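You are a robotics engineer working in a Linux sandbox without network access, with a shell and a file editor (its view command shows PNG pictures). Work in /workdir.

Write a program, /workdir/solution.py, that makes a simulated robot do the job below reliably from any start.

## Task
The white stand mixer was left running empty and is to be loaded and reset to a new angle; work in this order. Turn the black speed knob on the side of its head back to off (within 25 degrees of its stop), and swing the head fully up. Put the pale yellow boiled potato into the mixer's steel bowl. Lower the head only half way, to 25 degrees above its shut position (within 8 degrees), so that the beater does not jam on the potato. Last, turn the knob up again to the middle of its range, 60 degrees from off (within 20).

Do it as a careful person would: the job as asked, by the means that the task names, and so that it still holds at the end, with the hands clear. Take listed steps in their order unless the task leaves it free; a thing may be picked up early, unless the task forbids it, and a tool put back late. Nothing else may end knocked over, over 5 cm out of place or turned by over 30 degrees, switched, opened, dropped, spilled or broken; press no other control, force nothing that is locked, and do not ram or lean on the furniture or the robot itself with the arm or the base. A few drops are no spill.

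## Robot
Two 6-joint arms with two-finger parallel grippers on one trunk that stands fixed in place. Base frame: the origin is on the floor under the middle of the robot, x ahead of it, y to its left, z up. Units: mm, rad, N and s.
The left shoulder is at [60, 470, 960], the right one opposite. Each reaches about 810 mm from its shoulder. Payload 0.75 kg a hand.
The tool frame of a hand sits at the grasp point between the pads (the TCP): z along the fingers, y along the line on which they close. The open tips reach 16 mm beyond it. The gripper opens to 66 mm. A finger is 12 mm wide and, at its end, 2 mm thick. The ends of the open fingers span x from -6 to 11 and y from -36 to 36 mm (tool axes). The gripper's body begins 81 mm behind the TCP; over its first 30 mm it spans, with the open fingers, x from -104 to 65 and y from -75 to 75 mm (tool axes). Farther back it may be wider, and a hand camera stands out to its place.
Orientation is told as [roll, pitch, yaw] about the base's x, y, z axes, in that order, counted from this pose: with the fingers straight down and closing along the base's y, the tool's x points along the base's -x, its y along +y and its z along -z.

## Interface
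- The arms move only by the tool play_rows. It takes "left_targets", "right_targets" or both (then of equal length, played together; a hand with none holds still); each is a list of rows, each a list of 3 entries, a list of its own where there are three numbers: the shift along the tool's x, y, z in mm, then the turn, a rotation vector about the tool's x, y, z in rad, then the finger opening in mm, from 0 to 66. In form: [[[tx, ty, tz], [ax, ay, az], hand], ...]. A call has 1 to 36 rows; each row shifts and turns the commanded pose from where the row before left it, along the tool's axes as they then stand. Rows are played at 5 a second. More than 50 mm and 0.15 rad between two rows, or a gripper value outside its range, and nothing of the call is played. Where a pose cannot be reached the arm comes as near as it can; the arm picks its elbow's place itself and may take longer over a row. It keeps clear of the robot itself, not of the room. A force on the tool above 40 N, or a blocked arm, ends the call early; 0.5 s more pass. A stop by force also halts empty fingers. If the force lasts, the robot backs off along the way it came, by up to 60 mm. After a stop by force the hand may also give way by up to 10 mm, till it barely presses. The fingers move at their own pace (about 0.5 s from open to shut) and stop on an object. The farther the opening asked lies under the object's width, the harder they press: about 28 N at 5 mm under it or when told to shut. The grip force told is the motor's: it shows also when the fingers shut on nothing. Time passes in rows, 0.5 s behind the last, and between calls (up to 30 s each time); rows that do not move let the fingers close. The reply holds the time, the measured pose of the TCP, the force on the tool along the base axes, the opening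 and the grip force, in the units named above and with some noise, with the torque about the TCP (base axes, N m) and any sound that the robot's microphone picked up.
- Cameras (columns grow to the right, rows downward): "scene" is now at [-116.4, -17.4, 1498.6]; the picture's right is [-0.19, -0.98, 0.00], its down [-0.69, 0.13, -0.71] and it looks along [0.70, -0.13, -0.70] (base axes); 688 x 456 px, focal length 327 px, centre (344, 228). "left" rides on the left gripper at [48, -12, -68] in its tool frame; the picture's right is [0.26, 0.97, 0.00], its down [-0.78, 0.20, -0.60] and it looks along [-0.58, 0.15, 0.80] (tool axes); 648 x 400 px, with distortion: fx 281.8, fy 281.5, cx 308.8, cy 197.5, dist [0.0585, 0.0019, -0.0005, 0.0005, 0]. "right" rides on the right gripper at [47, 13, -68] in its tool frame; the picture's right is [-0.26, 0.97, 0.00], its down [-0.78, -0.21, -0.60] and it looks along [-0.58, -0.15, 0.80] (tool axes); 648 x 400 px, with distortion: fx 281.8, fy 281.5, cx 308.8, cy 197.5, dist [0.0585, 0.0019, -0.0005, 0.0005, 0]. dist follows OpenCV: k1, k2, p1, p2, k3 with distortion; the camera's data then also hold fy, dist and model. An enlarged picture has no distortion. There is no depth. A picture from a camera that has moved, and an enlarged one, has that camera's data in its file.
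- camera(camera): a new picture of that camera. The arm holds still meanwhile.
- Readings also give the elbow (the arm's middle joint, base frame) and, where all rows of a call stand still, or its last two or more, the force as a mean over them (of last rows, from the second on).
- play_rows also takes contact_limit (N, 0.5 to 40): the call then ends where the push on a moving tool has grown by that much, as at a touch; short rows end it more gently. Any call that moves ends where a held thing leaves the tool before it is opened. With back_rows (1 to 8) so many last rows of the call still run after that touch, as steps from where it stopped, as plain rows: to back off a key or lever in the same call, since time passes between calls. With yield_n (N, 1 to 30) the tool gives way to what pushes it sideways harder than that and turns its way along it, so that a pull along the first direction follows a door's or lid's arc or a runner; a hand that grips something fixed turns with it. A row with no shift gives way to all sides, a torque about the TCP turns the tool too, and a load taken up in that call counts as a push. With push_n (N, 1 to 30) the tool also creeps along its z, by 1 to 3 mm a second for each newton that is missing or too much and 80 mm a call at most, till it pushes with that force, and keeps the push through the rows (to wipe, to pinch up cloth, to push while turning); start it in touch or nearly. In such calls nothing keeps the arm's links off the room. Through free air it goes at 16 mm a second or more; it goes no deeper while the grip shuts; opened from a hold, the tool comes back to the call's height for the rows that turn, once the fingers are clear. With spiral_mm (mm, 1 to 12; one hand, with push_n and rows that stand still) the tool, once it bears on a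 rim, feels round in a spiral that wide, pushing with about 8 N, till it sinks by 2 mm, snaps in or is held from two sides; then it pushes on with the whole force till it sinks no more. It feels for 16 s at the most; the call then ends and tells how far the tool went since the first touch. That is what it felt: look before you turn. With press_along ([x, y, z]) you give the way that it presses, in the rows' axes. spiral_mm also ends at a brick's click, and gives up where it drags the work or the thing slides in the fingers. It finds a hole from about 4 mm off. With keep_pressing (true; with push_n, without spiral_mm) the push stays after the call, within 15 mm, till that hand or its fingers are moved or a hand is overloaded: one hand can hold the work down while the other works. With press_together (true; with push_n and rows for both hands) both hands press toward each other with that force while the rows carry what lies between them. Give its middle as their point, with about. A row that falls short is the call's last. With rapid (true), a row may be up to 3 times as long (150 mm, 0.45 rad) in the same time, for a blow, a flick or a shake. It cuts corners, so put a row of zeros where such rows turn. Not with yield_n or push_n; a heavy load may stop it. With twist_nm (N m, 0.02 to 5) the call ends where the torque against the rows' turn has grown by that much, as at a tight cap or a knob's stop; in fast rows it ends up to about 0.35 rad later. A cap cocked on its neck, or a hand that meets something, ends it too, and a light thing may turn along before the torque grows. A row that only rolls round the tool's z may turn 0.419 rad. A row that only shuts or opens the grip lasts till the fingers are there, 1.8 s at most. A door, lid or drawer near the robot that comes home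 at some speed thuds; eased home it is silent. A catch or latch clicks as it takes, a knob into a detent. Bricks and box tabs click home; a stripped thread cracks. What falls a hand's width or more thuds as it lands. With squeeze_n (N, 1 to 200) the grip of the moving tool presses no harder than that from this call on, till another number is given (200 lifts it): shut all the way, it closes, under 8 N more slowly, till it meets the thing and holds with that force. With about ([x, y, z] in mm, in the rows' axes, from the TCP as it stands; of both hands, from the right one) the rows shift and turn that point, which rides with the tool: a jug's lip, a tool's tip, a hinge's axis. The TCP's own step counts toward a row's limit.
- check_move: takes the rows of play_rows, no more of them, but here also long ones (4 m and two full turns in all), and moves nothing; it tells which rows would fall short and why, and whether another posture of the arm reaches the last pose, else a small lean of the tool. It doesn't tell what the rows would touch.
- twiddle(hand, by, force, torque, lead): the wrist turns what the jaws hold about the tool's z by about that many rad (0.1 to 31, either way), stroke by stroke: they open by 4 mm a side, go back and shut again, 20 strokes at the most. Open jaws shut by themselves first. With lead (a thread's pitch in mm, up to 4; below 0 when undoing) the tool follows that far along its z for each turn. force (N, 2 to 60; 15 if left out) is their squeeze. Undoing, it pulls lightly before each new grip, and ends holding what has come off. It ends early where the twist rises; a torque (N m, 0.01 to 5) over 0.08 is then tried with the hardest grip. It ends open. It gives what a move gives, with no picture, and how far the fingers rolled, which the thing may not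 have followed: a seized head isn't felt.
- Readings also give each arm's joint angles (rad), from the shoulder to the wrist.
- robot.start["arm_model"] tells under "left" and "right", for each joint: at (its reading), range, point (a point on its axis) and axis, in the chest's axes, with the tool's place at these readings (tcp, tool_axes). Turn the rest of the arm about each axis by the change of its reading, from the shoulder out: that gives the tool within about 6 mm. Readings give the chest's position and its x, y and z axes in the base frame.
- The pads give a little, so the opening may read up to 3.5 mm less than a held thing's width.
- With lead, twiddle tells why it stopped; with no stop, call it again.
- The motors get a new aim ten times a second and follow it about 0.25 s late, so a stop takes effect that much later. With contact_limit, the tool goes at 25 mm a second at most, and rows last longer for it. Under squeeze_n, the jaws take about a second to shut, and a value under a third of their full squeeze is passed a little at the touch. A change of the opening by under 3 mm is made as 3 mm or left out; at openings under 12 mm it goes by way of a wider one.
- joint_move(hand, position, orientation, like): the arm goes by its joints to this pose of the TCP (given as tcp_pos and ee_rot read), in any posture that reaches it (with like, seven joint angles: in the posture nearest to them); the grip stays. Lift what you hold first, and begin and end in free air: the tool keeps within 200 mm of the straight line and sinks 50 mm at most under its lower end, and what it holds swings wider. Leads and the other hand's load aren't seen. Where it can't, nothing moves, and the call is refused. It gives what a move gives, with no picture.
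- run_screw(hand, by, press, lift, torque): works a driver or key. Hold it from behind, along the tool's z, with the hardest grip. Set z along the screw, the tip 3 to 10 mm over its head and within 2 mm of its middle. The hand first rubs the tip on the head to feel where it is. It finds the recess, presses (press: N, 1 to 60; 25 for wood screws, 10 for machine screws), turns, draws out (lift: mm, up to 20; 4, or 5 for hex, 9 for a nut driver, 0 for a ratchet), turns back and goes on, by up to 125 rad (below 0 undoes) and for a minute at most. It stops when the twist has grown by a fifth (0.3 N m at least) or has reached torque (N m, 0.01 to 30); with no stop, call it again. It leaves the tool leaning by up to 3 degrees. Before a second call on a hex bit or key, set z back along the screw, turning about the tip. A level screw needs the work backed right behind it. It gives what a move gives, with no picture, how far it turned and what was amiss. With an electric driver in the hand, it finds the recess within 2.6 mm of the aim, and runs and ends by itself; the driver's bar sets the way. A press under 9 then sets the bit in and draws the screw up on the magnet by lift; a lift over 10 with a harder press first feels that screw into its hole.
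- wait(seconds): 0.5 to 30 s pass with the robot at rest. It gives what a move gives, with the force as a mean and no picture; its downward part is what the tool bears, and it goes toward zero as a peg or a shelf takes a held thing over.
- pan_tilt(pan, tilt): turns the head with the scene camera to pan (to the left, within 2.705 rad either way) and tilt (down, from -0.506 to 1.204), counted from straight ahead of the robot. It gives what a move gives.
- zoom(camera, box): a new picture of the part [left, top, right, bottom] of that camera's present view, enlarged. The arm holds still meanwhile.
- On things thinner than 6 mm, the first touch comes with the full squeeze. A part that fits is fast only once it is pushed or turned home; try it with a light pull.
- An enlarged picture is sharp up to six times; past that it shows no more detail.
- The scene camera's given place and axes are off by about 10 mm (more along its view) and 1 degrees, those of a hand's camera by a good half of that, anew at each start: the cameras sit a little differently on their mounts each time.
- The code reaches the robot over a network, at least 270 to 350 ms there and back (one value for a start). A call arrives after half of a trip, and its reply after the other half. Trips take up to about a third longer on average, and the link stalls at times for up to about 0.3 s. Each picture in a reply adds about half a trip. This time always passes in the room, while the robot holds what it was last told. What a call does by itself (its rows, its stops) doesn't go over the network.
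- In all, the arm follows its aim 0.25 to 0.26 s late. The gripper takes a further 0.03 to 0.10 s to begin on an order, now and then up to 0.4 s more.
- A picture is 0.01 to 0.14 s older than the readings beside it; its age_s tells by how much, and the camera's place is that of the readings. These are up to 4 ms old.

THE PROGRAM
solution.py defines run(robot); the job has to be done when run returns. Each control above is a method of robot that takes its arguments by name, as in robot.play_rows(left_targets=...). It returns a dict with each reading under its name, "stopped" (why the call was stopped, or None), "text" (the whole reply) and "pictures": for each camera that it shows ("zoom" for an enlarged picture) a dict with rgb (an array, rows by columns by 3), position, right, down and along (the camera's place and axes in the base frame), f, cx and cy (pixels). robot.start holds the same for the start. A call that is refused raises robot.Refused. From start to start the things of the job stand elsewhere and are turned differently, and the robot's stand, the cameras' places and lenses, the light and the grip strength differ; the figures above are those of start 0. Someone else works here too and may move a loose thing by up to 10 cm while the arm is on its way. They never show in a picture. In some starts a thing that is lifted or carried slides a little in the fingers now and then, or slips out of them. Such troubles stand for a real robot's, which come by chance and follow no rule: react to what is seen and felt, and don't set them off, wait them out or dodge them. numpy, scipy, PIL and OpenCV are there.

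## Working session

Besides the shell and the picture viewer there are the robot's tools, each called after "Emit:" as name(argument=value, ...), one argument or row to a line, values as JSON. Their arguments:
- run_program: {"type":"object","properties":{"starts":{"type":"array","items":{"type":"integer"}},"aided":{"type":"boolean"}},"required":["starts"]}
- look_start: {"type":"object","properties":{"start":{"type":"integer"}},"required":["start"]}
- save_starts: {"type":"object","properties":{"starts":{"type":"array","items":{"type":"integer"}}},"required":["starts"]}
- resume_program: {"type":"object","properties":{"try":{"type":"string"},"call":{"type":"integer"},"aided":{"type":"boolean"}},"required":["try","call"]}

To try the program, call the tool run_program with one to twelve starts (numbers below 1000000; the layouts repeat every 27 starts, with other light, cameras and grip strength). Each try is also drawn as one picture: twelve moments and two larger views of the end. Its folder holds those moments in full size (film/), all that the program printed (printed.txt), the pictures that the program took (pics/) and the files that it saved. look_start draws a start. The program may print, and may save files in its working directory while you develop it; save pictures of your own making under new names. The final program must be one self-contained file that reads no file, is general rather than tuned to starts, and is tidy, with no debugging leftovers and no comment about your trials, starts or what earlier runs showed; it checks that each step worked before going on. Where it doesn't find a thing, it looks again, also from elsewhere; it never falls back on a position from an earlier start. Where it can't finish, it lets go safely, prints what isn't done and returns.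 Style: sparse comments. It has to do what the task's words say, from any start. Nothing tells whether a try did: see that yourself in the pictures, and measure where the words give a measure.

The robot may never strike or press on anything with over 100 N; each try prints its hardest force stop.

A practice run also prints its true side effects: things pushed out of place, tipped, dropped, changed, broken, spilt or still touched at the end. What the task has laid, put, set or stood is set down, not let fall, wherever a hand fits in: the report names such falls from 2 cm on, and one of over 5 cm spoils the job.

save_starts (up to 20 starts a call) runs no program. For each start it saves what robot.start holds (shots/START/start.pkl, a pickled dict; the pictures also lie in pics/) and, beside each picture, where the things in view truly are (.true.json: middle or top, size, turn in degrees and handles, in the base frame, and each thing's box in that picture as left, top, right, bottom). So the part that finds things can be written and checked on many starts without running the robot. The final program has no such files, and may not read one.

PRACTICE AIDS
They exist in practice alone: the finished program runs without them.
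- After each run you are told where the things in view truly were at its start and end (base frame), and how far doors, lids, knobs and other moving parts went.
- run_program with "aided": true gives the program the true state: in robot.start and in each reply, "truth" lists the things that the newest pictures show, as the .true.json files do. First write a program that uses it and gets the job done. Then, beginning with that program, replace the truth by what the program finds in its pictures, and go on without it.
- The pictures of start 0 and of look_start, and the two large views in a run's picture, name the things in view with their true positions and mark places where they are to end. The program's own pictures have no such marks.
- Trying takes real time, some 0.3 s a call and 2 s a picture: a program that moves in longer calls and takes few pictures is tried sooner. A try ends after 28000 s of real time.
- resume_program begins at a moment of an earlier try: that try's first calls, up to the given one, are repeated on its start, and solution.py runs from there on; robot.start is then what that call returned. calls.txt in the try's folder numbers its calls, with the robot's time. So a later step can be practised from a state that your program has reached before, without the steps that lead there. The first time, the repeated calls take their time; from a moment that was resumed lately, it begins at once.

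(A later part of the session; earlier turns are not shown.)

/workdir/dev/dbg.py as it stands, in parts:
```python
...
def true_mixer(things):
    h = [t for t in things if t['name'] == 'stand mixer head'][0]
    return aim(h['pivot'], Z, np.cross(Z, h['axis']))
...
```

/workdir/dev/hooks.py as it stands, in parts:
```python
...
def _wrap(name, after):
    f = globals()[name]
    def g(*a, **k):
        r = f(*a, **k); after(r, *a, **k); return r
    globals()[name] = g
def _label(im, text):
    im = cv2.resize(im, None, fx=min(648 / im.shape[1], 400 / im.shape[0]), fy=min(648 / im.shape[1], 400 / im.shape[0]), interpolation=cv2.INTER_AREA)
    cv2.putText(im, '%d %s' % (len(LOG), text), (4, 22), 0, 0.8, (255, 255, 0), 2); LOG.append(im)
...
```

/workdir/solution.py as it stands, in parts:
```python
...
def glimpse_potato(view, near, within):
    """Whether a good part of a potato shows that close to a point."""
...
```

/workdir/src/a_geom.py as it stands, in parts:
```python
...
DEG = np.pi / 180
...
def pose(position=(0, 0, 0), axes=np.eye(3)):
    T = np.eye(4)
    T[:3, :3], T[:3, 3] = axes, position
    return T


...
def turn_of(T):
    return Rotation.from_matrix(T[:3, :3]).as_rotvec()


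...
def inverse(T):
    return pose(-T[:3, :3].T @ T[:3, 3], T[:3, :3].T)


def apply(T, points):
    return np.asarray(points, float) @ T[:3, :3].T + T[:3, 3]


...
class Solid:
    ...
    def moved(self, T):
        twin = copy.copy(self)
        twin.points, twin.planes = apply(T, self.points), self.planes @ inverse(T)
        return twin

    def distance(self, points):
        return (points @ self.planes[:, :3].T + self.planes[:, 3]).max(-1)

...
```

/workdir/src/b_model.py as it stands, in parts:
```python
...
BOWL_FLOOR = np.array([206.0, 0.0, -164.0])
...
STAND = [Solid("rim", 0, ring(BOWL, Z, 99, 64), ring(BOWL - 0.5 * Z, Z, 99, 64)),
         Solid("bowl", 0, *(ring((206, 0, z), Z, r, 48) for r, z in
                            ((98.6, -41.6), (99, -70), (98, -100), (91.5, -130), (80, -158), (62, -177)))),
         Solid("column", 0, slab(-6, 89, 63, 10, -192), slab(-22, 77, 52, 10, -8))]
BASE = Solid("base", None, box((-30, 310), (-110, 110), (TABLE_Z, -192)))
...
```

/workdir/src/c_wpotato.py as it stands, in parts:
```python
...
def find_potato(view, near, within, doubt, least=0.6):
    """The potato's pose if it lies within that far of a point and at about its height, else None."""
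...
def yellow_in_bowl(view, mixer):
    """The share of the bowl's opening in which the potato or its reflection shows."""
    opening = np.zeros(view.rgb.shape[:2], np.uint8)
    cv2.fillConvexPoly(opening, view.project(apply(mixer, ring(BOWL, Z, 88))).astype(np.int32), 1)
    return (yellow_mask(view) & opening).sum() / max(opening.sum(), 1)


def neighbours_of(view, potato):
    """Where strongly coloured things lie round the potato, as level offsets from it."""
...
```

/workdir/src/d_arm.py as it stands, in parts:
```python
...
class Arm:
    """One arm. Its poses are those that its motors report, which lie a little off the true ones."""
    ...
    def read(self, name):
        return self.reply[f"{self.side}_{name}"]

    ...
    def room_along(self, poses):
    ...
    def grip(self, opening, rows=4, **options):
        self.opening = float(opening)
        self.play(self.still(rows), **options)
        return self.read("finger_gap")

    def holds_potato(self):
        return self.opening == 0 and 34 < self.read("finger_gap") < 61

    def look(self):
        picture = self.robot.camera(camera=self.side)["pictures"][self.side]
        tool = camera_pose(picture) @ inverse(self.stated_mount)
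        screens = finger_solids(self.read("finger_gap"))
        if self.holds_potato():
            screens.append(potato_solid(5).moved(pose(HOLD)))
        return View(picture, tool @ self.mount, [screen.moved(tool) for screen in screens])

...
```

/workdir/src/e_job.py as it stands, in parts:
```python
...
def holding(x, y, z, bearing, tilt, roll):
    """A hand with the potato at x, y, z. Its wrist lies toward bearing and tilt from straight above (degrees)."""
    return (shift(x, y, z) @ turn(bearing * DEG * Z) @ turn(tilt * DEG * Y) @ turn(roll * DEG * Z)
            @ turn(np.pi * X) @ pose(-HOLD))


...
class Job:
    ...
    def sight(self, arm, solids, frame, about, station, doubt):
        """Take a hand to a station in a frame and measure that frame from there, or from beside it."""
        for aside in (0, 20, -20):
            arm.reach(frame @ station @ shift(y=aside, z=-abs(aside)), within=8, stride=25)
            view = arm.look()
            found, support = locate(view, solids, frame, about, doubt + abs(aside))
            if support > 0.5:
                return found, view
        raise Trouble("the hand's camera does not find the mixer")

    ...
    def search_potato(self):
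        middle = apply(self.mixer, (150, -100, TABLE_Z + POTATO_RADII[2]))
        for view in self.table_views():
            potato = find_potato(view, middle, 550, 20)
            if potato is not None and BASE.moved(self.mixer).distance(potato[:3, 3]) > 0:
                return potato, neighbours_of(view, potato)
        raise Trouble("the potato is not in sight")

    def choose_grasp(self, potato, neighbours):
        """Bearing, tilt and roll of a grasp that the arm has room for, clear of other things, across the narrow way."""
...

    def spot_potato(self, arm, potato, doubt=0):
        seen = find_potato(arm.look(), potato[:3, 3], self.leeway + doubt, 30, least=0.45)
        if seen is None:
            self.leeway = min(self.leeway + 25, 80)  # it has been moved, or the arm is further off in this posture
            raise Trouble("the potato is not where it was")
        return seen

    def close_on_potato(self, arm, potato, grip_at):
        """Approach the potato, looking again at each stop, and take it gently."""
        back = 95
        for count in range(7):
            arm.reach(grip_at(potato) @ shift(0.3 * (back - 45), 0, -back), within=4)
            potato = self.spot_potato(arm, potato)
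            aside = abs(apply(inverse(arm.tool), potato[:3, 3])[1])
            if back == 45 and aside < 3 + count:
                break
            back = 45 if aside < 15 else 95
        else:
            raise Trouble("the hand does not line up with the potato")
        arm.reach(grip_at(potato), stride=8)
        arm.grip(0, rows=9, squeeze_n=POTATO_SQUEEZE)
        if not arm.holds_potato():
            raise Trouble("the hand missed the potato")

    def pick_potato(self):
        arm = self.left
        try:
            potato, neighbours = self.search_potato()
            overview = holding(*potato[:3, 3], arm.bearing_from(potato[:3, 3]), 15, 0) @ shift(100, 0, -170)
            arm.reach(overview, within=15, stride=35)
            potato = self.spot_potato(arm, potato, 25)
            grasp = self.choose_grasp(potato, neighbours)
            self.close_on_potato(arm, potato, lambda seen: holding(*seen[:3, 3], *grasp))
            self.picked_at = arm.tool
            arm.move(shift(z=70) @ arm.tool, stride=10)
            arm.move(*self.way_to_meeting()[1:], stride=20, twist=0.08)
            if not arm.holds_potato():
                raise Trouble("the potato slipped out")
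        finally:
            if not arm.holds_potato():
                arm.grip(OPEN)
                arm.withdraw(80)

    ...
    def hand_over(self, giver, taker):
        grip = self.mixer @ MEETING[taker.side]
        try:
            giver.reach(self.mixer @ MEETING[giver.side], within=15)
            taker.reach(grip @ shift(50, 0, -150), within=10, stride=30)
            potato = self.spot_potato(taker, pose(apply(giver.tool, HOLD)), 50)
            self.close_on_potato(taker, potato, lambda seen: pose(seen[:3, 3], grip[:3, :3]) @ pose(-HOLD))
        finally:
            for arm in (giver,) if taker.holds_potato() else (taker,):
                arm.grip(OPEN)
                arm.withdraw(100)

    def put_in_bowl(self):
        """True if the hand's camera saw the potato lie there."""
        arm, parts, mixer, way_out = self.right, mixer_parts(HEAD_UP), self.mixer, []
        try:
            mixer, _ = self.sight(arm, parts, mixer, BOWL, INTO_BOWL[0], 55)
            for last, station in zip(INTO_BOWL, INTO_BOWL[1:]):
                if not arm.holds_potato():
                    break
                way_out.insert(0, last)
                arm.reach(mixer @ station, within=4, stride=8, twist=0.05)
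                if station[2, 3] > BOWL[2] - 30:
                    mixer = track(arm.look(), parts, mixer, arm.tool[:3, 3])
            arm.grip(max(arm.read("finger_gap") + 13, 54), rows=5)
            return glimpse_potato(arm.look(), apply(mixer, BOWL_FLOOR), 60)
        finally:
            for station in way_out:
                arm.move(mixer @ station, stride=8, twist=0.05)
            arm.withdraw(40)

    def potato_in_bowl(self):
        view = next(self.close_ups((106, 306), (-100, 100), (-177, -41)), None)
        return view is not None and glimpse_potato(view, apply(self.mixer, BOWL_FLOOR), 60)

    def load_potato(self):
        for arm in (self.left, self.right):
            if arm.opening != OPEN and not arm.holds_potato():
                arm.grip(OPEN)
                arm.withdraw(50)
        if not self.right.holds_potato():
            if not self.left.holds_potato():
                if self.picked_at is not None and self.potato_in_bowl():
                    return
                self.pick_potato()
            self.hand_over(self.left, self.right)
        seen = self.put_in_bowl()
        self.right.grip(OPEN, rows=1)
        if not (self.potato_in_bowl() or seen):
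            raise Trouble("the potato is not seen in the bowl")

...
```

```bash
cd /workdir && cat src/c_wpotato.py src/d_arm.py && cat dev/hooks.py mk.sh
```

```text
def yellow_mask(view):
    red, green, blue = np.moveaxis(np.log(view.image ** 2 + 0.015), 2, 0)
    warm, yellow = red - green, 2 * green - red - blue
    yellow = yellow - np.median(yellow[np.abs(red - blue) < 0.6])
    mask = (yellow > 0.15) & (warm > -0.12) & (warm < 0.3) & (green > np.log(0.13))
    return cv2.morphologyEx(mask.astype(np.uint8), cv2.MORPH_OPEN, np.ones((5, 5), np.uint8))


def yellow_blobs(view):
    """The bulging parts of the outlines (pixels) of pale yellow patches."""
    for contour in cv2.findContours(yellow_mask(view), cv2.RETR_EXTERNAL, cv2.CHAIN_APPROX_NONE)[0]:
        hull, rim = cv2.convexHull(contour), contour[::1 + len(contour) // 200, 0].astype(float)
        depth = np.array([cv2.pointPolygonTest(hull, tuple(pixel), True) for pixel in rim])
        yield rim[(depth < 1.5 + len(contour) / 300) & view.shows(rim, 1)]


def fit_potato(view, rays, height, doubt):
    """The pose of a lying potato with this outline, and the share of its outline that is seen."""
    axis = np.linalg.lstsq(rays, np.ones(len(rays)), rcond=None)[0]
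    way, spread = unit(axis), np.arccos(min(1 / np.linalg.norm(axis), 0.99999))
    slack = 0.025 + 0.6 / view.focal[0] / spread

    def miss(x):
        squash = turn(x[3] * Z)[:3, :3] / POTATO_RADII
        return (np.linalg.norm(np.cross((x[:3] - view.eye) @ squash, unit(rays @ squash)), axis=1) - 1) / slack

    def cost(x):
        return np.r_[np.arctan(miss(x)) * np.sqrt(8 / len(rays)), (x[2] - height) / doubt]

    start = view.eye + way * POTATO_RADII.mean() / np.sin(spread)
    x = min((least_squares(cost, np.r_[start, yaw], x_scale=(5, 5, 5, 1), max_nfev=40) for yaw in (0, 1, 2)),
            key=lambda fit: fit.cost).x
    around = rays[np.abs(miss(x)) < 1.5] @ aim(view.eye, x[:3] - view.eye, side_of(way))[:3, :2]
    sectors = np.histogram(np.arctan2(*around.T), 20, (-np.pi, np.pi))[0]
    return pose(x[:3]) @ turn(x[3] * Z), float(np.mean(sectors > 0))


def find_potato(view, near, within, doubt, least=0.6):
    """The potato's pose if it lies within that far of a point and at about its height, else None."""
    found = []
    for rim in yellow_blobs(view):
        if len(rim) < 24:
            continue
        rays = view.rays(rim)
        for screen in view.screens:
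            rays = rays[~screen.crosses(view.eye + 0 * rays, 2000 * rays)]
        if len(rays) < 24 or np.linalg.norm(np.cross(near - view.eye, unit(rays.mean(0)))) > within + 20:
            continue
        T, share = fit_potato(view, rays, near[2], doubt)
        if share >= least and abs(T[2, 3] - near[2]) < 3 * doubt and np.linalg.norm(T[:3, 3] - near) < within:
            found.append((share, T))
    return max(found, key=lambda item: item[0], default=(0, None))[1]


def yellow_in_bowl(view, mixer):
    """The share of the bowl's opening in which the potato or its reflection shows."""
    opening = np.zeros(view.rgb.shape[:2], np.uint8)
    cv2.fillConvexPoly(opening, view.project(apply(mixer, ring(BOWL, Z, 88))).astype(np.int32), 1)
    return (yellow_mask(view) & opening).sum() / max(opening.sum(), 1)


def neighbours_of(view, potato):
    """Where strongly coloured things lie round the potato, as level offsets from it."""
    offsets = np.mgrid[-120:121:6, -120:121:6, 0:1].reshape(3, -1).T
    places = potato[:3, 3] + offsets
    pixels = view.project(places)
    colour = np.log(view.sample(pixels[None])[0] ** 2 + 0.03)
    hue = colour - colour.mean(1, keepdims=True)
    coloured = np.linalg.norm(hue - np.median(hue, 0), axis=1) > 0.4
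    hidden = potato_solid(5).moved(potato).crosses(view.eye + 0 * places, 2 * (places - view.eye))
    return offsets[coloured & ~hidden & view.shows(pixels)]


# ---------------------------------------------------------------- arms

def between(A, B, stride, twist):
    """Poses from A (left out) to B in even steps."""
    D = inverse(A) @ B
    count = int(np.ceil(max(np.linalg.norm(D[:3, 3]) / stride, np.linalg.norm(turn_of(D)) / twist, 1)))
    return [A @ pose(D[:3, 3] * t) @ turn(turn_of(D) * t) for t in np.arange(1, count + 1) / count]


def gap_between(A, B):
    D = inverse(A) @ B
    return np.linalg.norm(D[:3, 3]), np.linalg.norm(turn_of(D))


def twist_between(A, B):
    return np.r_[B[:3, 3] - A[:3, 3], 200 * turn_of(B @ inverse(A))]


class Arm:
    """One arm. Its poses are those that its motors report, which lie a little off the true ones."""

    def __init__(self, robot, side):
        self.robot, self.side, self.reply = robot, side, robot.start
        self.opening = OPEN
        self.rest, self.rest_joints = self.tool, self.joints
        self.model = robot.start["arm_model"][side]
        self.chest = np.array(robot.start["chest position"])
        self.shoulder = self.chest + self.model["point"][1]
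        self.driven = np.ptp(self.model["range"], axis=1) > 0
        self.lead = np.zeros(7)
        picture = robot.start["pictures"][side]
        self.stated_mount = inverse(self.tool) @ camera_pose(picture)
        self.mount, self.mount_support = fit_mount(View(picture, self.stated_mount))

    def read(self, name):
        return self.reply[f"{self.side}_{name}"]

    @property
    def tool(self):
        return pose(self.read("tcp_pos"), Rotation.from_euler("xyz", self.read("ee_rot")).as_matrix() @ FINGERS_DOWN)

    @property
    def joints(self):
        return np.array(self.read("joint angles"))

    def forward(self, joints):
        """The tool's pose and its Jacobian."""
        T, axes, points = pose(self.chest), [], []
        for angle, at, point, axis in zip(joints, self.model["at"], self.model["point"], self.model["axis"]):
            axes.append(T[:3, :3] @ axis)
            points.append(apply(T, point))
            T = T @ nudge(np.eye(4), np.r_[0, 0, 0, np.multiply(axis, angle - at)], np.array(point))
        T = T @ aim(self.model["tcp"], self.model["tool_axes"][2], np.array(self.model["tool_axes"][0]))
        return T, np.vstack([np.cross(axes, T[:3, 3] - points).T, 200 * np.transpose(axes)])

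    def solve(self, target, joints):
        """Joint angles near the given ones for a pose, and the room (rad) that they leave; below 0 if out of reach."""
        low, high = np.transpose(self.model["range"])
        for _ in range(40):
            T, J = self.forward(joints)
            error = twist_between(T, target)
            if np.linalg.norm(error) < 0.5:
                room = np.minimum(joints - low, high - joints)[self.driven].min()
                return joints, min(room, abs(joints[5]), joints[3] - 0.32)
            step = J.T @ np.linalg.solve(J @ J.T + 30 * np.eye(6), error)
            joints = np.clip(joints + step * min(1, 0.4 / np.abs(step).max()), low, high)
        return joints, -1.0

    def bearing_from(self, place):
        return np.arctan2(*(self.shoulder - place)[1::-1]) / DEG

    def room_along(self, poses):
        least, joints = np.inf, self.joints
        for T in poses[:1] + [T for A, B in zip(poses, poses[1:]) for T in between(A, B, 50, 0.2)]:
            joints, room = self.solve(T, joints)
            least = min(least, room)
            if least < 0:
                break
        return least

    def play(self, rows, **options):
        for i in range(0, len(rows), 36):
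            self.reply = self.robot.play_rows(**{f"{self.side}_targets": rows[i:i + 36]}, **options)
            if self.reply["stopped"] or "out of reach" in self.reply["text"]:
                return False
        return True

    def still(self, count):
        return [[[0, 0, 0], [0, 0, 0], self.opening]] * count

    def friction(self, joints):
        """How far each joint's command has to lead it, to move it down and to move it up."""
        wrist = apply(self.forward(joints)[0], -200 * Z)
        arm = np.hypot(*(wrist - self.shoulder)[:2])
        return (np.array([-0.002, -0.003 - 9e-5 * arm, 0, -0.015, 0, -0.004, 0]),
                np.array([0.002, -0.004, 0, 0.003, 0, 0.004, 0]))

    def joint_step(self, joints, start, end):
        J = self.forward(joints)[1] * self.driven
        return J.T @ np.linalg.solve(J @ J.T + 30 * np.eye(6), twist_between(start, end))

    def command(self, T, joints, lead):
        return nudge(T, self.forward(joints)[1] @ lead / [1, 1, 1, 200, 200, 200], T[:3, 3])

    def move(self, *targets, stride=25, twist=0.12, **options):
        """Go through poses in straight lines, leading each joint by its friction; False if cut short."""
        last, joints, lead, owed = self.tool, self.joints, self.lead, np.zeros(7)
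        commands = [self.command(last, joints, lead)]
        for target in targets:
            for T in between(last, target, stride, twist):
                step = self.joint_step(joints, last, T)
                owed += step
                moves = np.abs(owed) > 0.0015
                low, high = self.friction(joints)
                lead, before = np.where(moves, np.where(owed > 0, high, low), lead), lead
                if np.abs(lead - before).max() > 0.012:
                    commands.append(self.command(last, joints, lead))
                last, joints, owed = T, joints + step, owed * ~moves
                commands.append(self.command(last, joints, lead))
        commands[1:] = [T for A, B in zip(commands, commands[1:]) for T in between(A, B, 45, 0.14)]
        steps = [inverse(A) @ B for A, B in zip(commands, commands[1:])]
        done = self.play([[D[:3, 3].tolist(), turn_of(D).tolist(), self.opening] for D in steps] + self.still(1), **options)
        lead = lead + self.joint_step(self.joints, self.tool, last) if done else 0 * lead
        self.lead = np.clip(lead, *self.friction(self.joints))
        return done

    def reach(self, target, within=2.5, stride=12, twist=0.12):
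        """Move, and make up for what is left by sag and friction."""
        for _ in range(3):
            held = self.holds_potato()
            blocked = not self.move(target, stride=stride, twist=twist) and held == self.holds_potato()
            distance, angle = gap_between(self.tool, target)
            if blocked or distance < within and angle < 2 * DEG:
                break
        if distance > within + 6 or angle > 6 * DEG:
            raise Trouble(f"the {self.side} hand stopped {distance:.0f} mm short")

    def jump(self, target, like):
        like = self.solve(target, np.array(like, float))[0]
        with warnings.catch_warnings():
            warnings.simplefilter("ignore")
            angles = Rotation.from_matrix(target[:3, :3] @ FINGERS_DOWN).as_euler("xyz")
        self.reply = self.robot.joint_move(hand=self.side, position=target[:3, 3].tolist(),
                                           orientation=angles.tolist(), like=like.tolist())
        self.lead = np.clip(self.joint_step(self.joints, self.tool, target), *self.friction(self.joints))

    def travel(self, target, like):
        """Go through free air, by the joints where the wrist has to bend over to the side that it has in like."""
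        for height in (0, 0, 30, 60):
            if self.joints[5] * like[5] < 0:
                with contextlib.suppress(self.robot.Refused):
                    self.jump(shift(z=height) @ target, like)
        if self.joints[5] * like[5] < 0:
            raise Trouble(f"the {self.side} wrist finds no way round")
        self.move(target, stride=35)

    def grip(self, opening, rows=4, **options):
        self.opening = float(opening)
        self.play(self.still(rows), **options)
        return self.read("finger_gap")

    def holds_potato(self):
        return self.opening == 0 and 34 < self.read("finger_gap") < 61

    def look(self):
        picture = self.robot.camera(camera=self.side)["pictures"][self.side]
        tool = camera_pose(picture) @ inverse(self.stated_mount)
        screens = finger_solids(self.read("finger_gap"))
        if self.holds_potato():
            screens.append(potato_solid(5).moved(pose(HOLD)))
        return View(picture, tool @ self.mount, [screen.moved(tool) for screen in screens])

    def withdraw(self, distance, *via):
        """Back off along the fingers, then go to the place of rest."""
        if gap_between(self.tool, self.rest)[0] > 30:
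            self.move(self.tool @ shift(z=-distance), stride=15)
            for target in via:
                self.move(target, stride=35)
            self.travel(self.rest, self.rest_joints)




np.set_printoptions(precision=1, suppress=True, linewidth=200)
import pickle, traceback
REC = []
def _wrap(name, after):
    f = globals()[name]
    def g(*a, **k):
        r = f(*a, **k); after(r, *a, **k); return r
    globals()[name] = g
def _label(im, text):
    im = cv2.resize(im, None, fx=min(648 / im.shape[1], 400 / im.shape[0]), fy=min(648 / im.shape[1], 400 / im.shape[0]), interpolation=cv2.INTER_AREA)
    cv2.putText(im, '%d %s' % (len(LOG), text), (4, 22), 0, 0.8, (255, 255, 0), 2); LOG.append(im)
def _slim(view): return {k: v for k, v in view.__dict__.items() if k not in ('image', 'screens')}, [s.points for s in view.screens]
def _locate(r, view, solids, expected, about, doubt):
    print(' #%d locate sup %.2f' % (len(LOG), r[1]), apply(inverse(expected) @ r[0], about) - about, diff(expected, r[0])[3:])
    REC.append(('locate', _slim(view), solids is HEAD, expected, about, doubt, r))
    _label(overlay(view, r[0], outline_for(view, solids, 3)(r[0])), 'locate')
def _track(r, view, solids, expected, about):
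    print(' #%d track' % len(LOG), apply(inverse(r), about) - apply(inverse(expected), about), diff(expected, r)[3:])
    _label(overlay(view, r, outline_for(view, solids, 3)(r)), 'track')
def _head(r, view, mixer):
    print(' #%d head sup %.2f angle %.1f' % (len(LOG), r[1], np.arcsin(r[0][2, 0]) / DEG), diff(mixer, upright(r[0])))
    _label(overlay(view, r[0], outline_for(view, HEAD, 4)(r[0])), 'head')
def _potato(r, view, near, within, doubt, least=0.6):
    im = view.rgb.copy()
    for rim in yellow_blobs(view):
        for u in rim.astype(int): cv2.circle(im, tuple(u.tolist()), 1, (255, 0, 0), -1)
    REC.append(('potato', _slim(view), near, within, doubt, least, r))
    if r is not None:
        s = Solid('p', 0, *(ring(z * Z, Z, np.sqrt(1 - z * z), 24) * POTATO_RADII for z in np.sin(np.linspace(-1.5, 1.5, 15))))
        for u in view.trace(r, outline([s], apply(inverse(r), view.eye), 4))[1]: cv2.circle(im, tuple(np.round(u).astype(int).tolist()), 1, (0, 0, 255), -1)
    print(' #%d potato' % len(LOG), None if r is None else (r[:3, 3], r[:3, 3] - near, round(turn_of(r)[2] / DEG)))
    _label(im, 'potato')
_wrap('glimpse_potato', lambda r, view, near, within: (REC.append(('glimpse', _slim(view), near, within, r)), _label(view.rgb.copy(), 'glimpse %s' % r)))
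_wrap('locate', _locate); _wrap('track', _track); _wrap('fit_head', _head); _wrap('find_potato', _potato)
_wrap('fin_angle', lambda r, view, head: (print(' fin', np.array(r) / (DEG, 1)), REC.append(('fin', _slim(view), head, r))))
_wrap('search_mixer', lambda r, view: print(' search %.2f' % r[1], r[0][:3, 3]))
def _method(cls, name, after):
    f = getattr(cls, name)
    def g(self, *a, **k):
        r = f(self, *a, **k); after(self, r, *a, **k); return r
    setattr(cls, name, g)
PEAK = [0]
def _play(self, r, rows, **k):
    F = np.array(self.read('ft_force')); PEAK[0] = max(PEAK[0], np.linalg.norm(F))
    heard = [l for l in self.reply['text'].split('\n') if 'heard' in l]
    if not r or heard: print('  !!' if not r else '  ..', self.side, 't', self.reply['time'], self.reply['stopped'], heard, 'F', F, 'q', np.round(self.joints, 2).tolist(), '' if r else self.reply['text'][:250].replace('\n', '|'))
_method(Arm, 'play', _play)
_method(Arm, 'grip', lambda self, r, o, **k: o == 0 and print(' grip', self.side, r, self.read('finger_force'), 't', self.reply['time']))
def _peak(name):
    def after(self, r, *a, **k):
        print('==', name, 't', max(self.right.reply['time'], self.left.reply['time']), 'peak F %.0f' % PEAK[0], '' if r is None else r, 'gaps', self.left.read('finger_gap'), self.right.read('finger_gap')); PEAK[0] = 0
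    return after
for _n in ('set_knob', 'swing', 'pick_potato', 'choose_grasp', 'hand_over', 'put_in_bowl', 'potato_in_bowl'): _method(Job, _n, _peak(_n))
_run = run
def run(robot):
    try: (MAIN if 'MAIN' in globals() else _run)(robot)
    except Exception: print(traceback.format_exc())
    if LOG: tile(LOG, 6, 'log.jpg', 0.5)
    for i, im in enumerate(LOG): cv2.imwrite('l%02d.jpg' % i, im[..., ::-1])
    pickle.dump(REC, open('rec.pkl', 'wb'))
_swing = Job.swing
def _sw(self, arm, handle, goal, within):
    head = self.mixer @ lifted(self.head_angle); head = pose(handle - apply(head, HANDLE)) @ head
    mv = arm.move; p0 = apply(inverse(head), arm.tool[:3, 3]); out = []; total = [0]
    def move(T, **k):
        a = apply(inverse(head), arm.tool[:3, 3]); b = apply(inverse(head), T[:3, 3]); total[0] += np.arctan2(b[2], b[0]) - np.arctan2(a[2], a[0])
        r = mv(T, **k); p = apply(inverse(head), arm.tool[:3, 3]); t = np.arctan2(p[2], p[0]); F = np.array(arm.read('ft_force')) @ head[:3, :3]
        got = t - np.arctan2(p0[2], p0[0])
        out.append('%.1f/%.1f/%.0f,%.0f,%.0f' % ((got + self.head_angle) / DEG, (total[0] - got) / DEG, F @ (-np.sin(t), 0, np.cos(t)), F @ (np.cos(t), 0, np.sin(t)), F[1])); return r
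    arm.move = move
    try: _swing(self, arm, handle, goal, within)
    finally: del arm.move; print(' swing', arm.side, ' '.join(out))
Job.swing = _sw
_run2 = run
def run(robot):
    import io, contextlib
    buf = io.StringIO()
    with contextlib.redirect_stdout(buf): _run2(robot)
    open('full.txt', 'w').write(buf.getvalue())
    print('\n'.join(l[:110] for l in buf.getvalue().split('\n') if l and (l[0] not in ' =' or l.startswith('  !!') or l.startswith('  File') or 'thud' in l)))
#!/bin/bash
cd /workdir; cat src/*.py dev/dbg.py dev/hooks.py "$@" > solution.py; python3 -m py_compile solution.py && echo built
```

```bash
cd /workdir && cat src/a_geom.py src/b_model.py src/c_view.py; cat dev/dbg.py dev/load.py; ls dev; ls
```

```text
"""Switch the stand mixer off, raise its head, load the potato, half lower the head, switch it on.

Things are located by fitting their outlines to pictures. The head camera finds them; before
each touch the hand's own camera, calibrated on its fingertips, measures them again.
Units are mm and rad; poses are 4 x 4 matrices.
"""
import contextlib
import copy
import warnings

import cv2
import numpy as np
from scipy.optimize import least_squares
from scipy.spatial import ConvexHull
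from scipy.spatial.transform import Rotation

DEG = np.pi / 180
X, Y, Z = np.eye(3)
FINGERS_DOWN = np.diag([-1.0, 1.0, -1.0])
OPEN = 66.0


class Trouble(Exception):
    """A step could not be done."""


# ---------------------------------------------------------------- geometry

def unit(v):
    v = np.asarray(v, float)
    return v / np.linalg.norm(v, axis=-1, keepdims=True)


def pose(position=(0, 0, 0), axes=np.eye(3)):
    T = np.eye(4)
    T[:3, :3], T[:3, 3] = axes, position
    return T


def shift(x=0, y=0, z=0):
    return pose((x, y, z))


def turn(vector):
    return pose(axes=cv2.Rodrigues(np.asarray(vector, float))[0])


def turn_of(T):
    return Rotation.from_matrix(T[:3, :3]).as_rotvec()


def aim(position, z, x):
    z = unit(z)
    x = unit(x - z * np.dot(x, z))
    return pose(position, np.column_stack([x, np.cross(z, x), z]))


def inverse(T):
    return pose(-T[:3, :3].T @ T[:3, 3], T[:3, :3].T)


def apply(T, points):
    return np.asarray(points, float) @ T[:3, :3].T + T[:3, 3]


def nudge(T, step, about):
    """T moved by step[:3] and turned by step[3:] about a point, all in the outer frame."""
    return pose(about + step[:3]) @ turn(step[3:]) @ pose(-about) @ T


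def side_of(axis):
    return X if abs(axis[0]) < 0.8 * np.linalg.norm(axis) else Y


def ring(centre, axis, radius, count=24):
    t = np.arange(count) * 2 * np.pi / count
    return apply(aim(centre, axis, side_of(axis)), radius * np.column_stack([np.cos(t), np.sin(t), 0 * t]))


def box(xs, ys, zs):
    return np.array([(x, y, z) for x in xs for y in ys for z in zs], float)


def slab(back, front, half_width, chamfer, z):
    corners = ((back, half_width - chamfer), (back + chamfer, half_width),
               (front - chamfer, half_width), (front, half_width - chamfer))
    return np.array([(x, s * y, z) for s in (1, -1) for x, y in corners], float)


class Solid:
    """A convex part. tone: -1 darker than its surroundings, 0 either, None has no outline to match."""

    def __init__(self, name, tone, *points):
        self.name, self.tone, self.points = name, tone, np.vstack(points)
        hull = ConvexHull(self.points)
        self.planes, self.faces, self.neighbours = hull.equations, hull.simplices, hull.neighbors

    def moved(self, T):
        twin = copy.copy(self)
        twin.points, twin.planes = apply(T, self.points), self.planes @ inverse(T)
        return twin

    def distance(self, points):
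        return (points @ self.planes[:, :3].T + self.planes[:, 3]).max(-1)

    def crosses(self, starts, ways):
        num = -(starts @ self.planes[:, :3].T + self.planes[:, 3])
        den = ways @ self.planes[:, :3].T
        t = num / np.where(np.abs(den) < 1e-9, 1e-9, den)
        return np.where(den < 0, t, 0).max(1).clip(0) < np.where(den >= 0, t, 1).min(1).clip(None, 1)

    def silhouette(self, eye, spacing):
        """Places along the outline as seen from eye, with their tangents and outward normals."""
        front = self.planes @ np.r_[eye, 1] > 0
        face, corner = np.nonzero(front[:, None] & ~front[self.neighbours])
        start, end = (self.points[self.faces[face, (corner + i) % 3]] for i in (1, 2))
        ends = np.r_[0, np.cumsum(np.linalg.norm(end - start, axis=1))]
        s = np.arange(spacing / 2, ends[-1], spacing)
        k = np.searchsorted(ends, s, "right") - 1
        tangent = unit(end[k] - start[k])
        place = start[k] + (s - ends[k])[:, None] * tangent
        normal = unit(np.cross(tangent, eye - place))
        return place, tangent, normal * np.sign(((place - self.points.mean(0)) * normal).sum(1))[:, None]


def outline(parts, eye, spacing):
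    """Visible outline points from eye, as rows of place, tangent, outward normal and tone."""
    screens = [part for part in parts if part.distance(eye) > 0]
    found = [np.zeros((0, 10))]
    for part in parts:
        if part.tone is None:
            continue
        place, tangent, normal = part.silhouette(eye, spacing)
        sight = eye - place
        keep = np.abs((tangent * unit(sight)).sum(1)) < 0.95
        beside = place + 0.3 * normal + 0.002 * sight
        for other in screens:
            if other is not part:
                keep &= ~other.crosses(beside, sight)
                if other.name == part.name:
                    keep &= ~other.crosses(beside, -sight)
        found.append(np.column_stack([place, tangent, normal, np.full(len(place), part.tone)])[keep])
    return np.vstack(found)


# ---------------------------------------------------------------- the things
# The mixer's frame has its origin on the hinge, x toward the nose, y toward the knob's side, z up.

KNOB = np.array([50.0, 0.0, 56.0])
FIN_TOP = 84.0
HANDLE = np.array([302.0, 0.0, 56.0])
BOWL = np.array([206.0, 0.0, -41.0])
BOWL_FLOOR = np.array([206.0, 0.0, -164.0])
TABLE_Z = -232.0
HEAD_UP, HEAD_HALF = 50 * DEG, 25 * DEG
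KNOB_MIDDLE = 60 * DEG
POTATO_RADII = np.array([25.0, 28.5, 21.5])
POTATO_SQUEEZE = 5.0
HOLD = np.array([3.0, 0.0, 6.0])


def lifted(angle):
    return turn(-angle * Y)


def knob_frame(angle):
    """In the head's frame; z is the pointer."""
    return pose(KNOB) @ turn(-angle * Y)


def tubes(name, tone, line, radius):
    line = np.asarray(line, float)
    return [Solid(name, tone, ring(a, b - a, radius, 12), ring(b, b - a, radius, 12)) for a, b in zip(line, line[1:])]


def head_solids():
    shell = Solid("shell", 0, slab(0, 271, 60, 11, -1), slab(-30, 273, 61, 11, 36),
                  slab(-33, 273, 61, 11, 81), slab(-29, 225, 57.5, 11, 116.5))
    bend = [(292 + 10 * np.sin(t), 24 + 10 * np.cos(t), 56) for t in np.linspace(0, np.pi / 2, 4)]
    half = np.array([(275, 34, 56)] + bend)
    handle = tubes("handle", -1, np.vstack([half, half[::-1] * (1, -1, 1)]), 5.3)
    dial = Solid("dial", 0, ring(KNOB + 61.8 * Y, Y, 34.3, 48), ring(KNOB + 62.3 * Y, Y, 34.3, 48))
    knob = Solid("knob", -1, ring(KNOB + 62.3 * Y, Y, 15.3), ring(KNOB + 75.5 * Y, Y, 14.4))
    vents = [Solid(f"vent{i}", -1, box(6.3 + 14.1 * i + np.array([-3.4, 3.4]), (-40, 40), (116.6, 116.9)))
             for i in range(6)]
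    hub = Solid("hub", -1, ring((206, 0, -1), Z, 44, 40), ring((206, 0, -25.4), Z, 44, 40))
    return [shell, dial, knob, hub] + handle + vents


HEAD = head_solids()
STAND = [Solid("rim", 0, ring(BOWL, Z, 99, 64), ring(BOWL - 0.5 * Z, Z, 99, 64)),
         Solid("bowl", 0, *(ring((206, 0, z), Z, r, 48) for r, z in
                            ((98.6, -41.6), (99, -70), (98, -100), (91.5, -130), (80, -158), (62, -177)))),
         Solid("column", 0, slab(-6, 89, 63, 10, -192), slab(-22, 77, 52, 10, -8))]
BASE = Solid("base", None, box((-30, 310), (-110, 110), (TABLE_Z, -192)))


def mixer_parts(head_angle):
    return [solid.moved(lifted(head_angle)) for solid in HEAD] + STAND


def potato_solid(margin):
    return Solid("potato", None, *(ring(z * Z, Z, np.sqrt(1 - z * z), 16) * (POTATO_RADII.max() + margin)
                                   for z in np.linspace(-0.98, 0.98, 9)))


def finger_solids(gap):
    return [Solid("finger", None, box((-3, 11), (s * (gap / 2 - 2), s * (gap / 2 + 3)), (18,)),
                  box((-22, 24), (s * (gap / 2 - 2), s * (gap / 2 + 34)), (-48,))) for s in (1, -1)]


def fingertip_outline():
    corners = np.array([(-10.9, 35.5, -14), (-1.2, 33, 15.7), (9.3, 33, 15.7), (15.1, 46.4, -14)])
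    rows = []
    for line in (corners, corners * (1, -1, 1)):
        for a, b, count in zip(line, line[1:], (24, 10, 24)):
            rows += [np.r_[a + t * (b - a), unit(b - a), Z, 0] for t in np.linspace(0.08, 0.92, count)]
    return np.array(rows)


# ---------------------------------------------------------------- pictures

def camera_pose(picture):
    return aim(picture["position"], picture["along"], np.array(picture["right"]))


class View:
    """A picture with its camera. screens are solids known to stand in the way."""

    def __init__(self, picture, camera=None, screens=()):
        self.rgb, self.screens = picture["rgb"], screens
        self.camera = camera_pose(picture) if camera is None else camera
        self.eye = self.camera[:3, 3]
        self.focal = np.array([picture["f"], picture.get("fy") or picture["f"]])
        self.centre = np.array([picture["cx"], picture["cy"]])
        self.dist = np.zeros(5) if picture.get("dist") is None else np.array(picture["dist"], float)
        self.size = np.array(self.rgb.shape[1::-1])
        self.image = cv2.GaussianBlur(np.sqrt(self.rgb.astype(np.float32) / 255), (0, 0), 0.9)

    def project(self, points):
        c = apply(inverse(self.camera), points)
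        x, y = (c[..., i] / np.maximum(c[..., 2], 1) for i in (0, 1))
        k1, k2, p1, p2, k3 = self.dist
        r = np.minimum(x * x + y * y, 4)
        g = 1 + k1 * r + k2 * r ** 2 + k3 * r ** 3
        bent = [x * g + 2 * p1 * x * y + p2 * (r + 2 * x * x), y * g + p1 * (r + 2 * y * y) + 2 * p2 * x * y]
        return np.stack(bent, -1) * self.focal + self.centre

    def rays(self, pixels):
        flat = ((np.asarray(pixels, float) - self.centre) / self.focal).reshape(-1, 1, 2)
        flat = cv2.undistortPoints(flat, np.eye(3), self.dist).reshape(-1, 2)
        return unit(np.column_stack([flat, np.ones(len(flat))])) @ self.camera[:3, :3].T

    def shows(self, pixels, margin=4):
        return ((pixels > margin) & (pixels < self.size - 1 - margin)).all(-1)

    def sample(self, pixels):
        p = pixels.astype(np.float32)
        return cv2.remap(self.image, p[..., 0], p[..., 1], cv2.INTER_LINEAR, borderMode=cv2.BORDER_REPLICATE)

    def trace(self, T, edges):
        """The outline points that fall in the picture, with their pixels and normals there."""
        place = edges[:, :3]
        pixel = self.project(apply(T, place))
        along = self.project(apply(T, place + 0.1 * edges[:, 3:6])) - pixel
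        normal = unit(along[:, ::-1] * (1, -1) + 1e-9)
        outward = self.project(apply(T, place + 0.1 * edges[:, 6:9])) - pixel
        normal *= np.where((outward * normal).sum(1) < 0, -1, 1)[:, None]
        keep = self.shows(pixel)
        return edges[keep], pixel[keep], normal[keep]

    def nearest_edges(self, pixel, normal, tone, reach):
        """How far along each normal the best edge lies, and its contrast."""
        s = np.arange(-reach - 1.5, reach + 1.6, 0.5)
        line = pixel[:, None] + s[None, :, None] * normal[:, None]
        along = normal[:, None, ::-1] * (1, -1)
        colour = sum(self.sample(line + o * along) for o in (-1.5, 0, 1.5)) / 3
        step = colour[:, :-2] - colour[:, 2:]
        contrast = np.where(tone[:, None] == 0, np.sqrt((step ** 2).mean(2)), tone[:, None] * step.mean(2))
        s = s[1:-1]
        a, b, c = contrast[:, :-2], contrast[:, 1:-1], contrast[:, 2:]
        merit = np.where((b >= a) & (b >= c) & (b > 0), np.sqrt(np.abs(b)), 0) * np.exp(-0.5 * (s[1:-1] / reach) ** 2)
        k, i = merit.argmax(1), np.arange(len(pixel))
        a, b, c = a[i, k], b[i, k], c[i, k]
        offset = s[k + 1] + 0.5 * np.clip(0.5 * (a - c) / np.minimum(a - 2 * b + c, -1e-6), -1, 1)
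        return offset, b * (merit[i, k] > 0)

    def direction_maps(self, shrink):
        gx, gy = (cv2.Sobel(self.image, -1, *d) / 8 for d in ((1, 0), (0, 1)))
        power = (gx ** 2 + gy ** 2).mean(2) + 0.008 ** 2
        maps = np.dstack([(gx ** 2 - gy ** 2).mean(2) / power, 2 * (gx * gy).mean(2) / power,
                          gx.mean(2) / np.sqrt(power), gy.mean(2) / np.sqrt(power)])
        return cv2.GaussianBlur(maps, (0, 0), 0.7 * shrink)[::shrink, ::shrink]


def scan(view, guesses, window, shrink, keep):
    """Slide each guess (pose, outline) over the picture; the best poses come first."""
    w = int(window / shrink)
    maps = np.pad(view.direction_maps(shrink), ((w, w + 1), (w, w + 1), (0, 0)))
    patches = np.lib.stride_tricks.sliding_window_view(maps, (2 * w + 1, 2 * w + 1), (0, 1))
    found = []
    for T, edges in guesses:
        edges, pixel, n = view.trace(T, edges)
        if len(edges) < 20:
            continue
        tone = edges[:, 9]
        weights = np.column_stack([n[:, 0] ** 2 - n[:, 1] ** 2, 2 * n[:, 0] * n[:, 1], -tone * n[:, 0], -tone * n[:, 1]])
        u, v = np.round(pixel / shrink).astype(int).T
        score = np.tensordot(weights.astype(np.float32), patches[v, u], 2) / (len(edges) + 30)
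        dv, du = np.unravel_index(score.argmax(), score.shape)
        middle = apply(T, edges[:, :3].mean(0))
        way = view.rays(view.project(middle) + (np.array([du, dv]) - w) * shrink)[0]
        depth = (middle - view.eye) @ view.camera[:3, 2]
        found.append((score.max(), pose(view.eye + way * depth / (way @ view.camera[:3, 2]) - middle) @ T))
    return [T for _, T in sorted(found, key=lambda item: -item[0])[:keep]]


def refine(view, outline_at, T, expected, about, spread, reaches=(9, 7, 5, 4, 3, 2)):
    """Pull an outline onto the picture's edges. spread: how far (mm, rad) T may lie from expected.

    Returns the pose and the share of the outline that has an edge under it."""
    stiffness = 1 / np.repeat(spread, 3) ** 2
    for count, reach in enumerate(reaches):
        if count % 3 == 0:
            model = outline_at(T)
        edges, pixel, normal = view.trace(T, model)
        if len(edges) < 20:
            return T, 0.0
        offset, contrast = view.nearest_edges(pixel, normal, edges[:, 9], reach)
        goal, trust = pixel + offset[:, None] * normal, np.minimum(contrast / 0.02, 1) ** 2

        def miss(P):
            return ((view.project(apply(P, edges[:, :3])) - goal) * normal).sum(1)

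        J = np.column_stack([(miss(nudge(T, 1e-4 * e, about)) - miss(T)) / 1e-4 for e in np.eye(6)])
        for _ in range(4):
            r = miss(T)
            weight = 0.15 * trust / (1 + (r / (0.35 * reach)) ** 2)
            off = T @ inverse(expected)
            away = np.r_[apply(off, about) - about, turn_of(off)]
            step = np.linalg.solve(J.T @ (weight[:, None] * J) + np.diag(stiffness), J.T @ (weight * r) + stiffness * away)
            T = nudge(T, -step, about)
    return T, float(np.mean((np.abs(miss(T)) < 1.3) & (contrast > 0.008)))


def best_fit(view, outline_at, guesses, expected, about, spread):
    fits = [refine(view, outline_at, T, T if expected is None else expected, about, spread) for T in guesses]
    return max(fits, key=lambda fit: fit[1], default=(expected, 0.0))


def outline_for(view, solids, spacing):
    def outline_at(T):
        back = inverse(T)
        return outline(solids + [solid.moved(back) for solid in view.screens], apply(back, view.eye), spacing)
    return outline_at


def upright(T):
    return aim(T[:3, 3], Z, T[:3, 0])


def locate(view, solids, expected, about, doubt):
    """Where the solids lie, if their point `about` is within doubt (mm) of where expected; with the support."""
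    outline_at = outline_for(view, solids, 3)
    edges, centre = outline_at(expected), apply(expected, about)
    sight = unit(centre - view.eye)
    guesses = [(nudge(expected, np.r_[d * sight, roll * sight], centre), edges)
               for d in np.linspace(-doubt, doubt, 11) for roll in np.linspace(-doubt, doubt, 5) * 0.13 * DEG]
    window = min(doubt * view.focal[0] / np.linalg.norm(centre - view.eye), 110)
    return best_fit(view, outline_at, scan(view, guesses, window, 3, 6), expected, centre, (doubt, 0.06))


def track(view, solids, expected, about):
    """Correct a pose that is already good to a few mm."""
    found, support = refine(view, outline_for(view, solids, 2), expected, expected, about, (4, 0.012),
                            (16, 12, 9, 7, 5, 4, 3, 2))
    return found if support > 0.6 else expected


def search_mixer(view):
    """The shut mixer anywhere within the arms' reach, with its knob toward the robot."""
    outline_at = outline_for(view, mixer_parts(0), 9)
    guesses = []
    for yaw in np.arange(85, 186, 10) * DEG:
        for x in (430, 650):
            for y in (-330, -110, 110, 330):
                at = shift(x, y, 1000) @ turn(yaw * Z) @ shift(-120)
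                edges = outline_at(at)
                guesses += [(pose((k - 1) * (at[:3, 3] - view.eye)) @ at, edges) for k in (0.86, 0.93, 1, 1.07, 1.15)]
    guesses = scan(view, guesses, 0.17 * view.focal[0], 2, 20)
    fits = [refine(view, outline_at, T, T, T[:3, 3], (60, 0.06), (5, 4, 3, 3, 2, 2)) for T in guesses]
    return max(fits, key=lambda fit: fit[1], default=(None, 0.0))


def fit_head(view, mixer):
    """The pose of the head at whichever angle it stands, with the support."""
    outline_at, middle = outline_for(view, HEAD, 4), apply(mixer, (100, 0, 100))
    heads = [mixer @ lifted(angle) for angle in np.arange(0, 53, 2.5) * DEG]
    window = 45 * view.focal[0] / np.linalg.norm(middle - view.eye)
    return best_fit(view, outline_at, scan(view, [(T, outline_at(T)) for T in heads], window, 3, 4), None, middle, (20, 0.04))


def fit_mount(view):
    """The true pose of a hand's camera in the tool frame, from a view given in that frame."""
    edges = fingertip_outline()
    guesses = [(pose(d * view.camera[:3, 2]), edges) for d in range(-16, 17, 2)]
    T, support = best_fit(view, lambda _: edges, scan(view, guesses, 56, 2, 4), np.eye(4), view.eye, (5, 0.008))
    return inverse(T) @ view.camera, support


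def fin_angle(view, head):
    """The knob's setting, from the way that the edges of its fin run."""
    s = np.arange(-12, 12.01, 0.25)
    x, z = np.meshgrid(s, s)
    face = np.stack([x, np.full(x.shape, FIN_TOP), z], -1) + KNOB
    grey = view.sample(view.project(apply(head, face))).mean(2)
    gz, gx = np.gradient(cv2.GaussianBlur(grey, (0, 0), 1))
    weight = np.hypot(gx, gz) * (np.hypot(x, z) < 11)
    angles = np.arange(-30, 150) * DEG
    votes = [(weight * np.exp(30 * (np.cos(2 * (np.arctan2(gz, gx) - angle)) - 1))).sum() for angle in angles]
    return angles[np.argmax(votes)], max(votes) / np.mean(votes)


np.set_printoptions(precision=2, suppress=True, linewidth=200)
def overlay(view, T, edges, gamma=0.8):
    im = (255 * (view.rgb / 255.) ** gamma).astype(np.uint8).copy()
    for u in view.trace(T, edges)[1]: cv2.circle(im, (int(round(u[0])), int(round(u[1]))), 1, (0, 255, 0), -1)
    return im
def tile(ims, cols, name, sc=1):
    ims = [cv2.resize(i, None, fx=sc, fy=sc, interpolation=cv2.INTER_AREA) for i in ims]
    h = max(i.shape[0] for i in ims); w = max(i.shape[1] for i in ims)
    M = np.zeros((h * -(-len(ims) // cols), w * cols, 3), np.uint8)
    for k, i in enumerate(ims): M[k // cols * h:][:i.shape[0], k % cols * w:][:, :i.shape[1]] = i
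    cv2.imwrite(name, M[..., ::-1])
def true_mixer(things):
    h = [t for t in things if t['name'] == 'stand mixer head'][0]
    return aim(h['pivot'], Z, np.cross(Z, h['axis']))
def diff(A, B):
    D = inverse(A) @ B
    return np.r_[D[:3, 3], turn_of(D) / DEG]
LOG = []
def st(tag, A):
    r = A.reply; h = A.side
    print(tag, 't', r['time'], 'F', r[h + '_ft_force'], 'T', r[h + '_wrist_torque'], 'gap', r[h + '_finger_gap'], r[h + '_finger_force'], 'q', np.round(A.joints, 2), 'stop', r['stopped'], [l for l in r['text'].split('\n') if 'sound' in l or 'hear' in l])
def see(A, solids, T, about, doubt, tag):
    v, tool = A.look()
    T2, sup = measure(v, tool, A.opening, solids, T, about, doubt)
    print(tag, 'support %.2f' % sup, 'moved', apply(inverse(T) @ T2, about) - about, diff(T, T2)[3:], 'tool in model', apply(inverse(T2), tool[:3, 3]))
    LOG.append(overlay(v, T2, outline_for(v, solids, 3, [f.moved(tool) for f in finger_solids(A.opening)])(T2)))
    return T2

def beater_solids(spin):
    half = np.array([(0, 0, -62), (43, 0, -69), (50, 0, -78), (50, 0, -126), (45.5, 0, -138), (16, 0, -163), (0, 0, -167)])
    place = shift(206) @ turn(spin * Z)
    return (tubes("beater", 0, apply(place, np.vstack([half, half[-2::-1] * (-1, 1, 1)])), 4)
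            + tubes("beater", 0, apply(place, half[[0, -1]]), 3.7))
import glob, pickle, json, time
exec(''.join(open(f).read() for f in sorted(glob.glob('/workdir/src/*.py'))))
exec(open('/workdir/dev/dbg.py').read())
ba0.py
ba1.py
ba2.py
ba3.py
ba4.py
base.py
col.py
col2.py
dbg.py
e1.py
e10.py
e11.py
e2.py
e3.py
e4.py
e5.py
e6.py
e7.py
e8.py
e9.py
edge.py
hooks.py
ik1.py
kin.py
load.py
m1.py
m2.py
mont.py
neb.py
neb1.py
neb2.py
neb3.py
neb4.py
neb5.py
neb6.py
neb7.py
opt1.py
opt2.py
opt3.py
p1.py
p2.py
p3.py
p4.py
p5.py
plan1.py
q1.py
q2.py
r1.py
r2.py
r3.py
r4.py
t1.py
t2.py
t3.py
t4.py
t5.py
t6.py
t7.py
t8.py
__pycache__
dev
mk.sh
pics
runs
shots
solution.py
src
start0
tmp
```

```bash
cd /workdir && python3 - <<'EOF'
import re
p='src/e_job.py'; s=open(p).read()
s=s.replace('''        """True if the hand's camera saw the potato lie there."""
''','''        """True if the hand still had the potato at the bowl's floor."""
''')
s=s.replace('''            arm.grip(max(arm.read("finger_gap") + 13, 54), rows=5)
            return glimpse_potato(arm.look(), apply(mixer, BOWL_FLOOR), 60)
''','''            set_down = arm.holds_potato()
            arm.grip(max(arm.read("finger_gap") + 13, 54), rows=5)
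            return set_down
''')
s=s.replace('''glimpse_potato(view, apply(self.mixer, BOWL_FLOOR), 60)''','''yellow_in_bowl(view, self.mixer) > 0.03''')
s=s.replace('''        seen = self.put_in_bowl()
''','''        set_down = self.put_in_bowl()
''').replace("(self.potato_in_bowl() or seen)","(self.potato_in_bowl() or set_down)")
s=s.replace('''            potato = find_potato(view, middle, 550, 20)
            if potato is not None and BASE.moved(self.mixer).distance(potato[:3, 3]) > 0:
''','''            view.screens = [*view.screens, *(solid.moved(self.mixer) for solid in STAND)]  # the bowl mirrors it
            potato = find_potato(view, middle, 550, 20)
            if potato is not None:
''')
s=s.replace('''    def spot_potato(self, arm, potato, doubt=0):
        seen = find_potato(arm.look(), potato[:3, 3], self.leeway + doubt, 30, least=0.45)
''','''    def spot_potato(self, view, potato, doubt=0):
        seen = find_potato(view, potato[:3, 3], self.leeway + doubt, 30, least=0.45)
''')
s=s.replace("potato = self.spot_potato(arm, potato)\n","potato = self.spot_potato(arm.look(), potato)\n")
s=s.replace('''            potato = self.spot_potato(arm, potato, 25)
            grasp = self.choose_grasp(potato, neighbours)
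''','''            view = arm.look()
            potato = self.spot_potato(view, potato, 25)
            grasp = self.choose_grasp(potato, np.vstack([neighbours, neighbours_of(view, potato)]))
''')
s=s.replace("self.spot_potato(taker, pose(","self.spot_potato(taker.look(), pose(")
open(p,'w').write(s)
p='dev/hooks.py'; s=open(p).read()
s=re.sub(r"_wrap\('glimpse_potato'.*\n", "_wrap('yellow_in_bowl', lambda r, view, mixer: (print(' yellow in bowl %.3f' % r), _label(view.rgb.copy(), 'bowl %.2f' % r)))\n", s)
open(p,'w').write(s)
EOF
grep -n glimpse src/*.py dev/hooks.py; ls runs | tail -5; ls runs/$(ls runs | tail -1); ls shots | tr '\n' ' '; grep -ril "slip\|slid" runs/*/*/*.txt runs/*/*.txt 2>/dev/null | head
```

```text
025_start144
025_start145
025_start146
025_start147
025_start148
calls.txt
film
film.png
full.txt
l00.jpg
l01.jpg
l02.jpg
l03.jpg
l04.jpg
l05.jpg
l06.jpg
l07.jpg
l08.jpg
l09.jpg
l10.jpg
l11.jpg
l12.jpg
l13.jpg
l14.jpg
l15.jpg
l16.jpg
l17.jpg
l18.jpg
l19.jpg
l20.jpg
l21.jpg
l22.jpg
l23.jpg
l24.jpg
l25.jpg
l26.jpg
l27.jpg
l28.jpg
log.jpg
pics
printed.txt
rec.pkl
solution.py
0 1 10 11 12 13 14 15 16 17 18 19 2 20 21 22 23 24 25 26 27 28 29 3 30 31 32 33 34 35 36 37 38 39 4 5 6 7 8 9 
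```

```bash
cd /workdir && cat > dev/s1.py <<'EOF'
exec(open('/workdir/dev/load.py').read())
import os
class R: pass
for s in sorted(map(int, os.listdir('shots'))):
    if s > 26: continue
    st_ = pickle.load(open(f'shots/{s}/start.pkl', 'rb'))
    f = glob.glob(f'shots/{s}/pics/*scene*.true.json') or glob.glob(f'shots/{s}/*scene*.true.json')
    things = json.load(open(f[0]))
    things = things['things'] if isinstance(things, dict) else things
    M = true_mixer(things)
    pot = [t for t in things if 'potato' in t['name']]
    r = R(); r.start = st_
    A = Arm(r, 'left')
    out = []
    for x, y in ((400, -100), (400, -200), (400, -260), (350, -300)):
        T = M @ holding(x, y, 30, -20, 10, 0)
        out.append(round(A.room_along([T]), 2))
    p = np.array(pot[0].get('middle') or pot[0].get('top')) if pot else None
    print(s, M[:3, 3], round(turn_of(M)[2] / DEG), None if p is None else (apply(inverse(M), p), round(np.hypot(*(p - A.shoulder)[:2]))), out, [t['name'] for t in things if 'mixer' not in t['name']])
EOF
python3 dev/s1.py
```

```text
Traceback (most recent call last):
  File "/workdir/dev/s1.py", line 19, in <module>
    print(s, M[:3, 3], round(turn_of(M)[2] / DEG), None if p is None else (apply(inverse(M), p), round(np.hypot(*(p - A.shoulder)[:2]))), out, [t['name'] for t in things if 'mixer' not in t['name']])
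                                                                           ~~~~~^^^^^^^^^^^^^^^
  File "<string>", line 63, in apply
ValueError: matmul: Input operand 0 does not have enough dimensions (has 0, gufunc core with signature (n?,k),(k,m?)->(n?,m?) requires 1)
```

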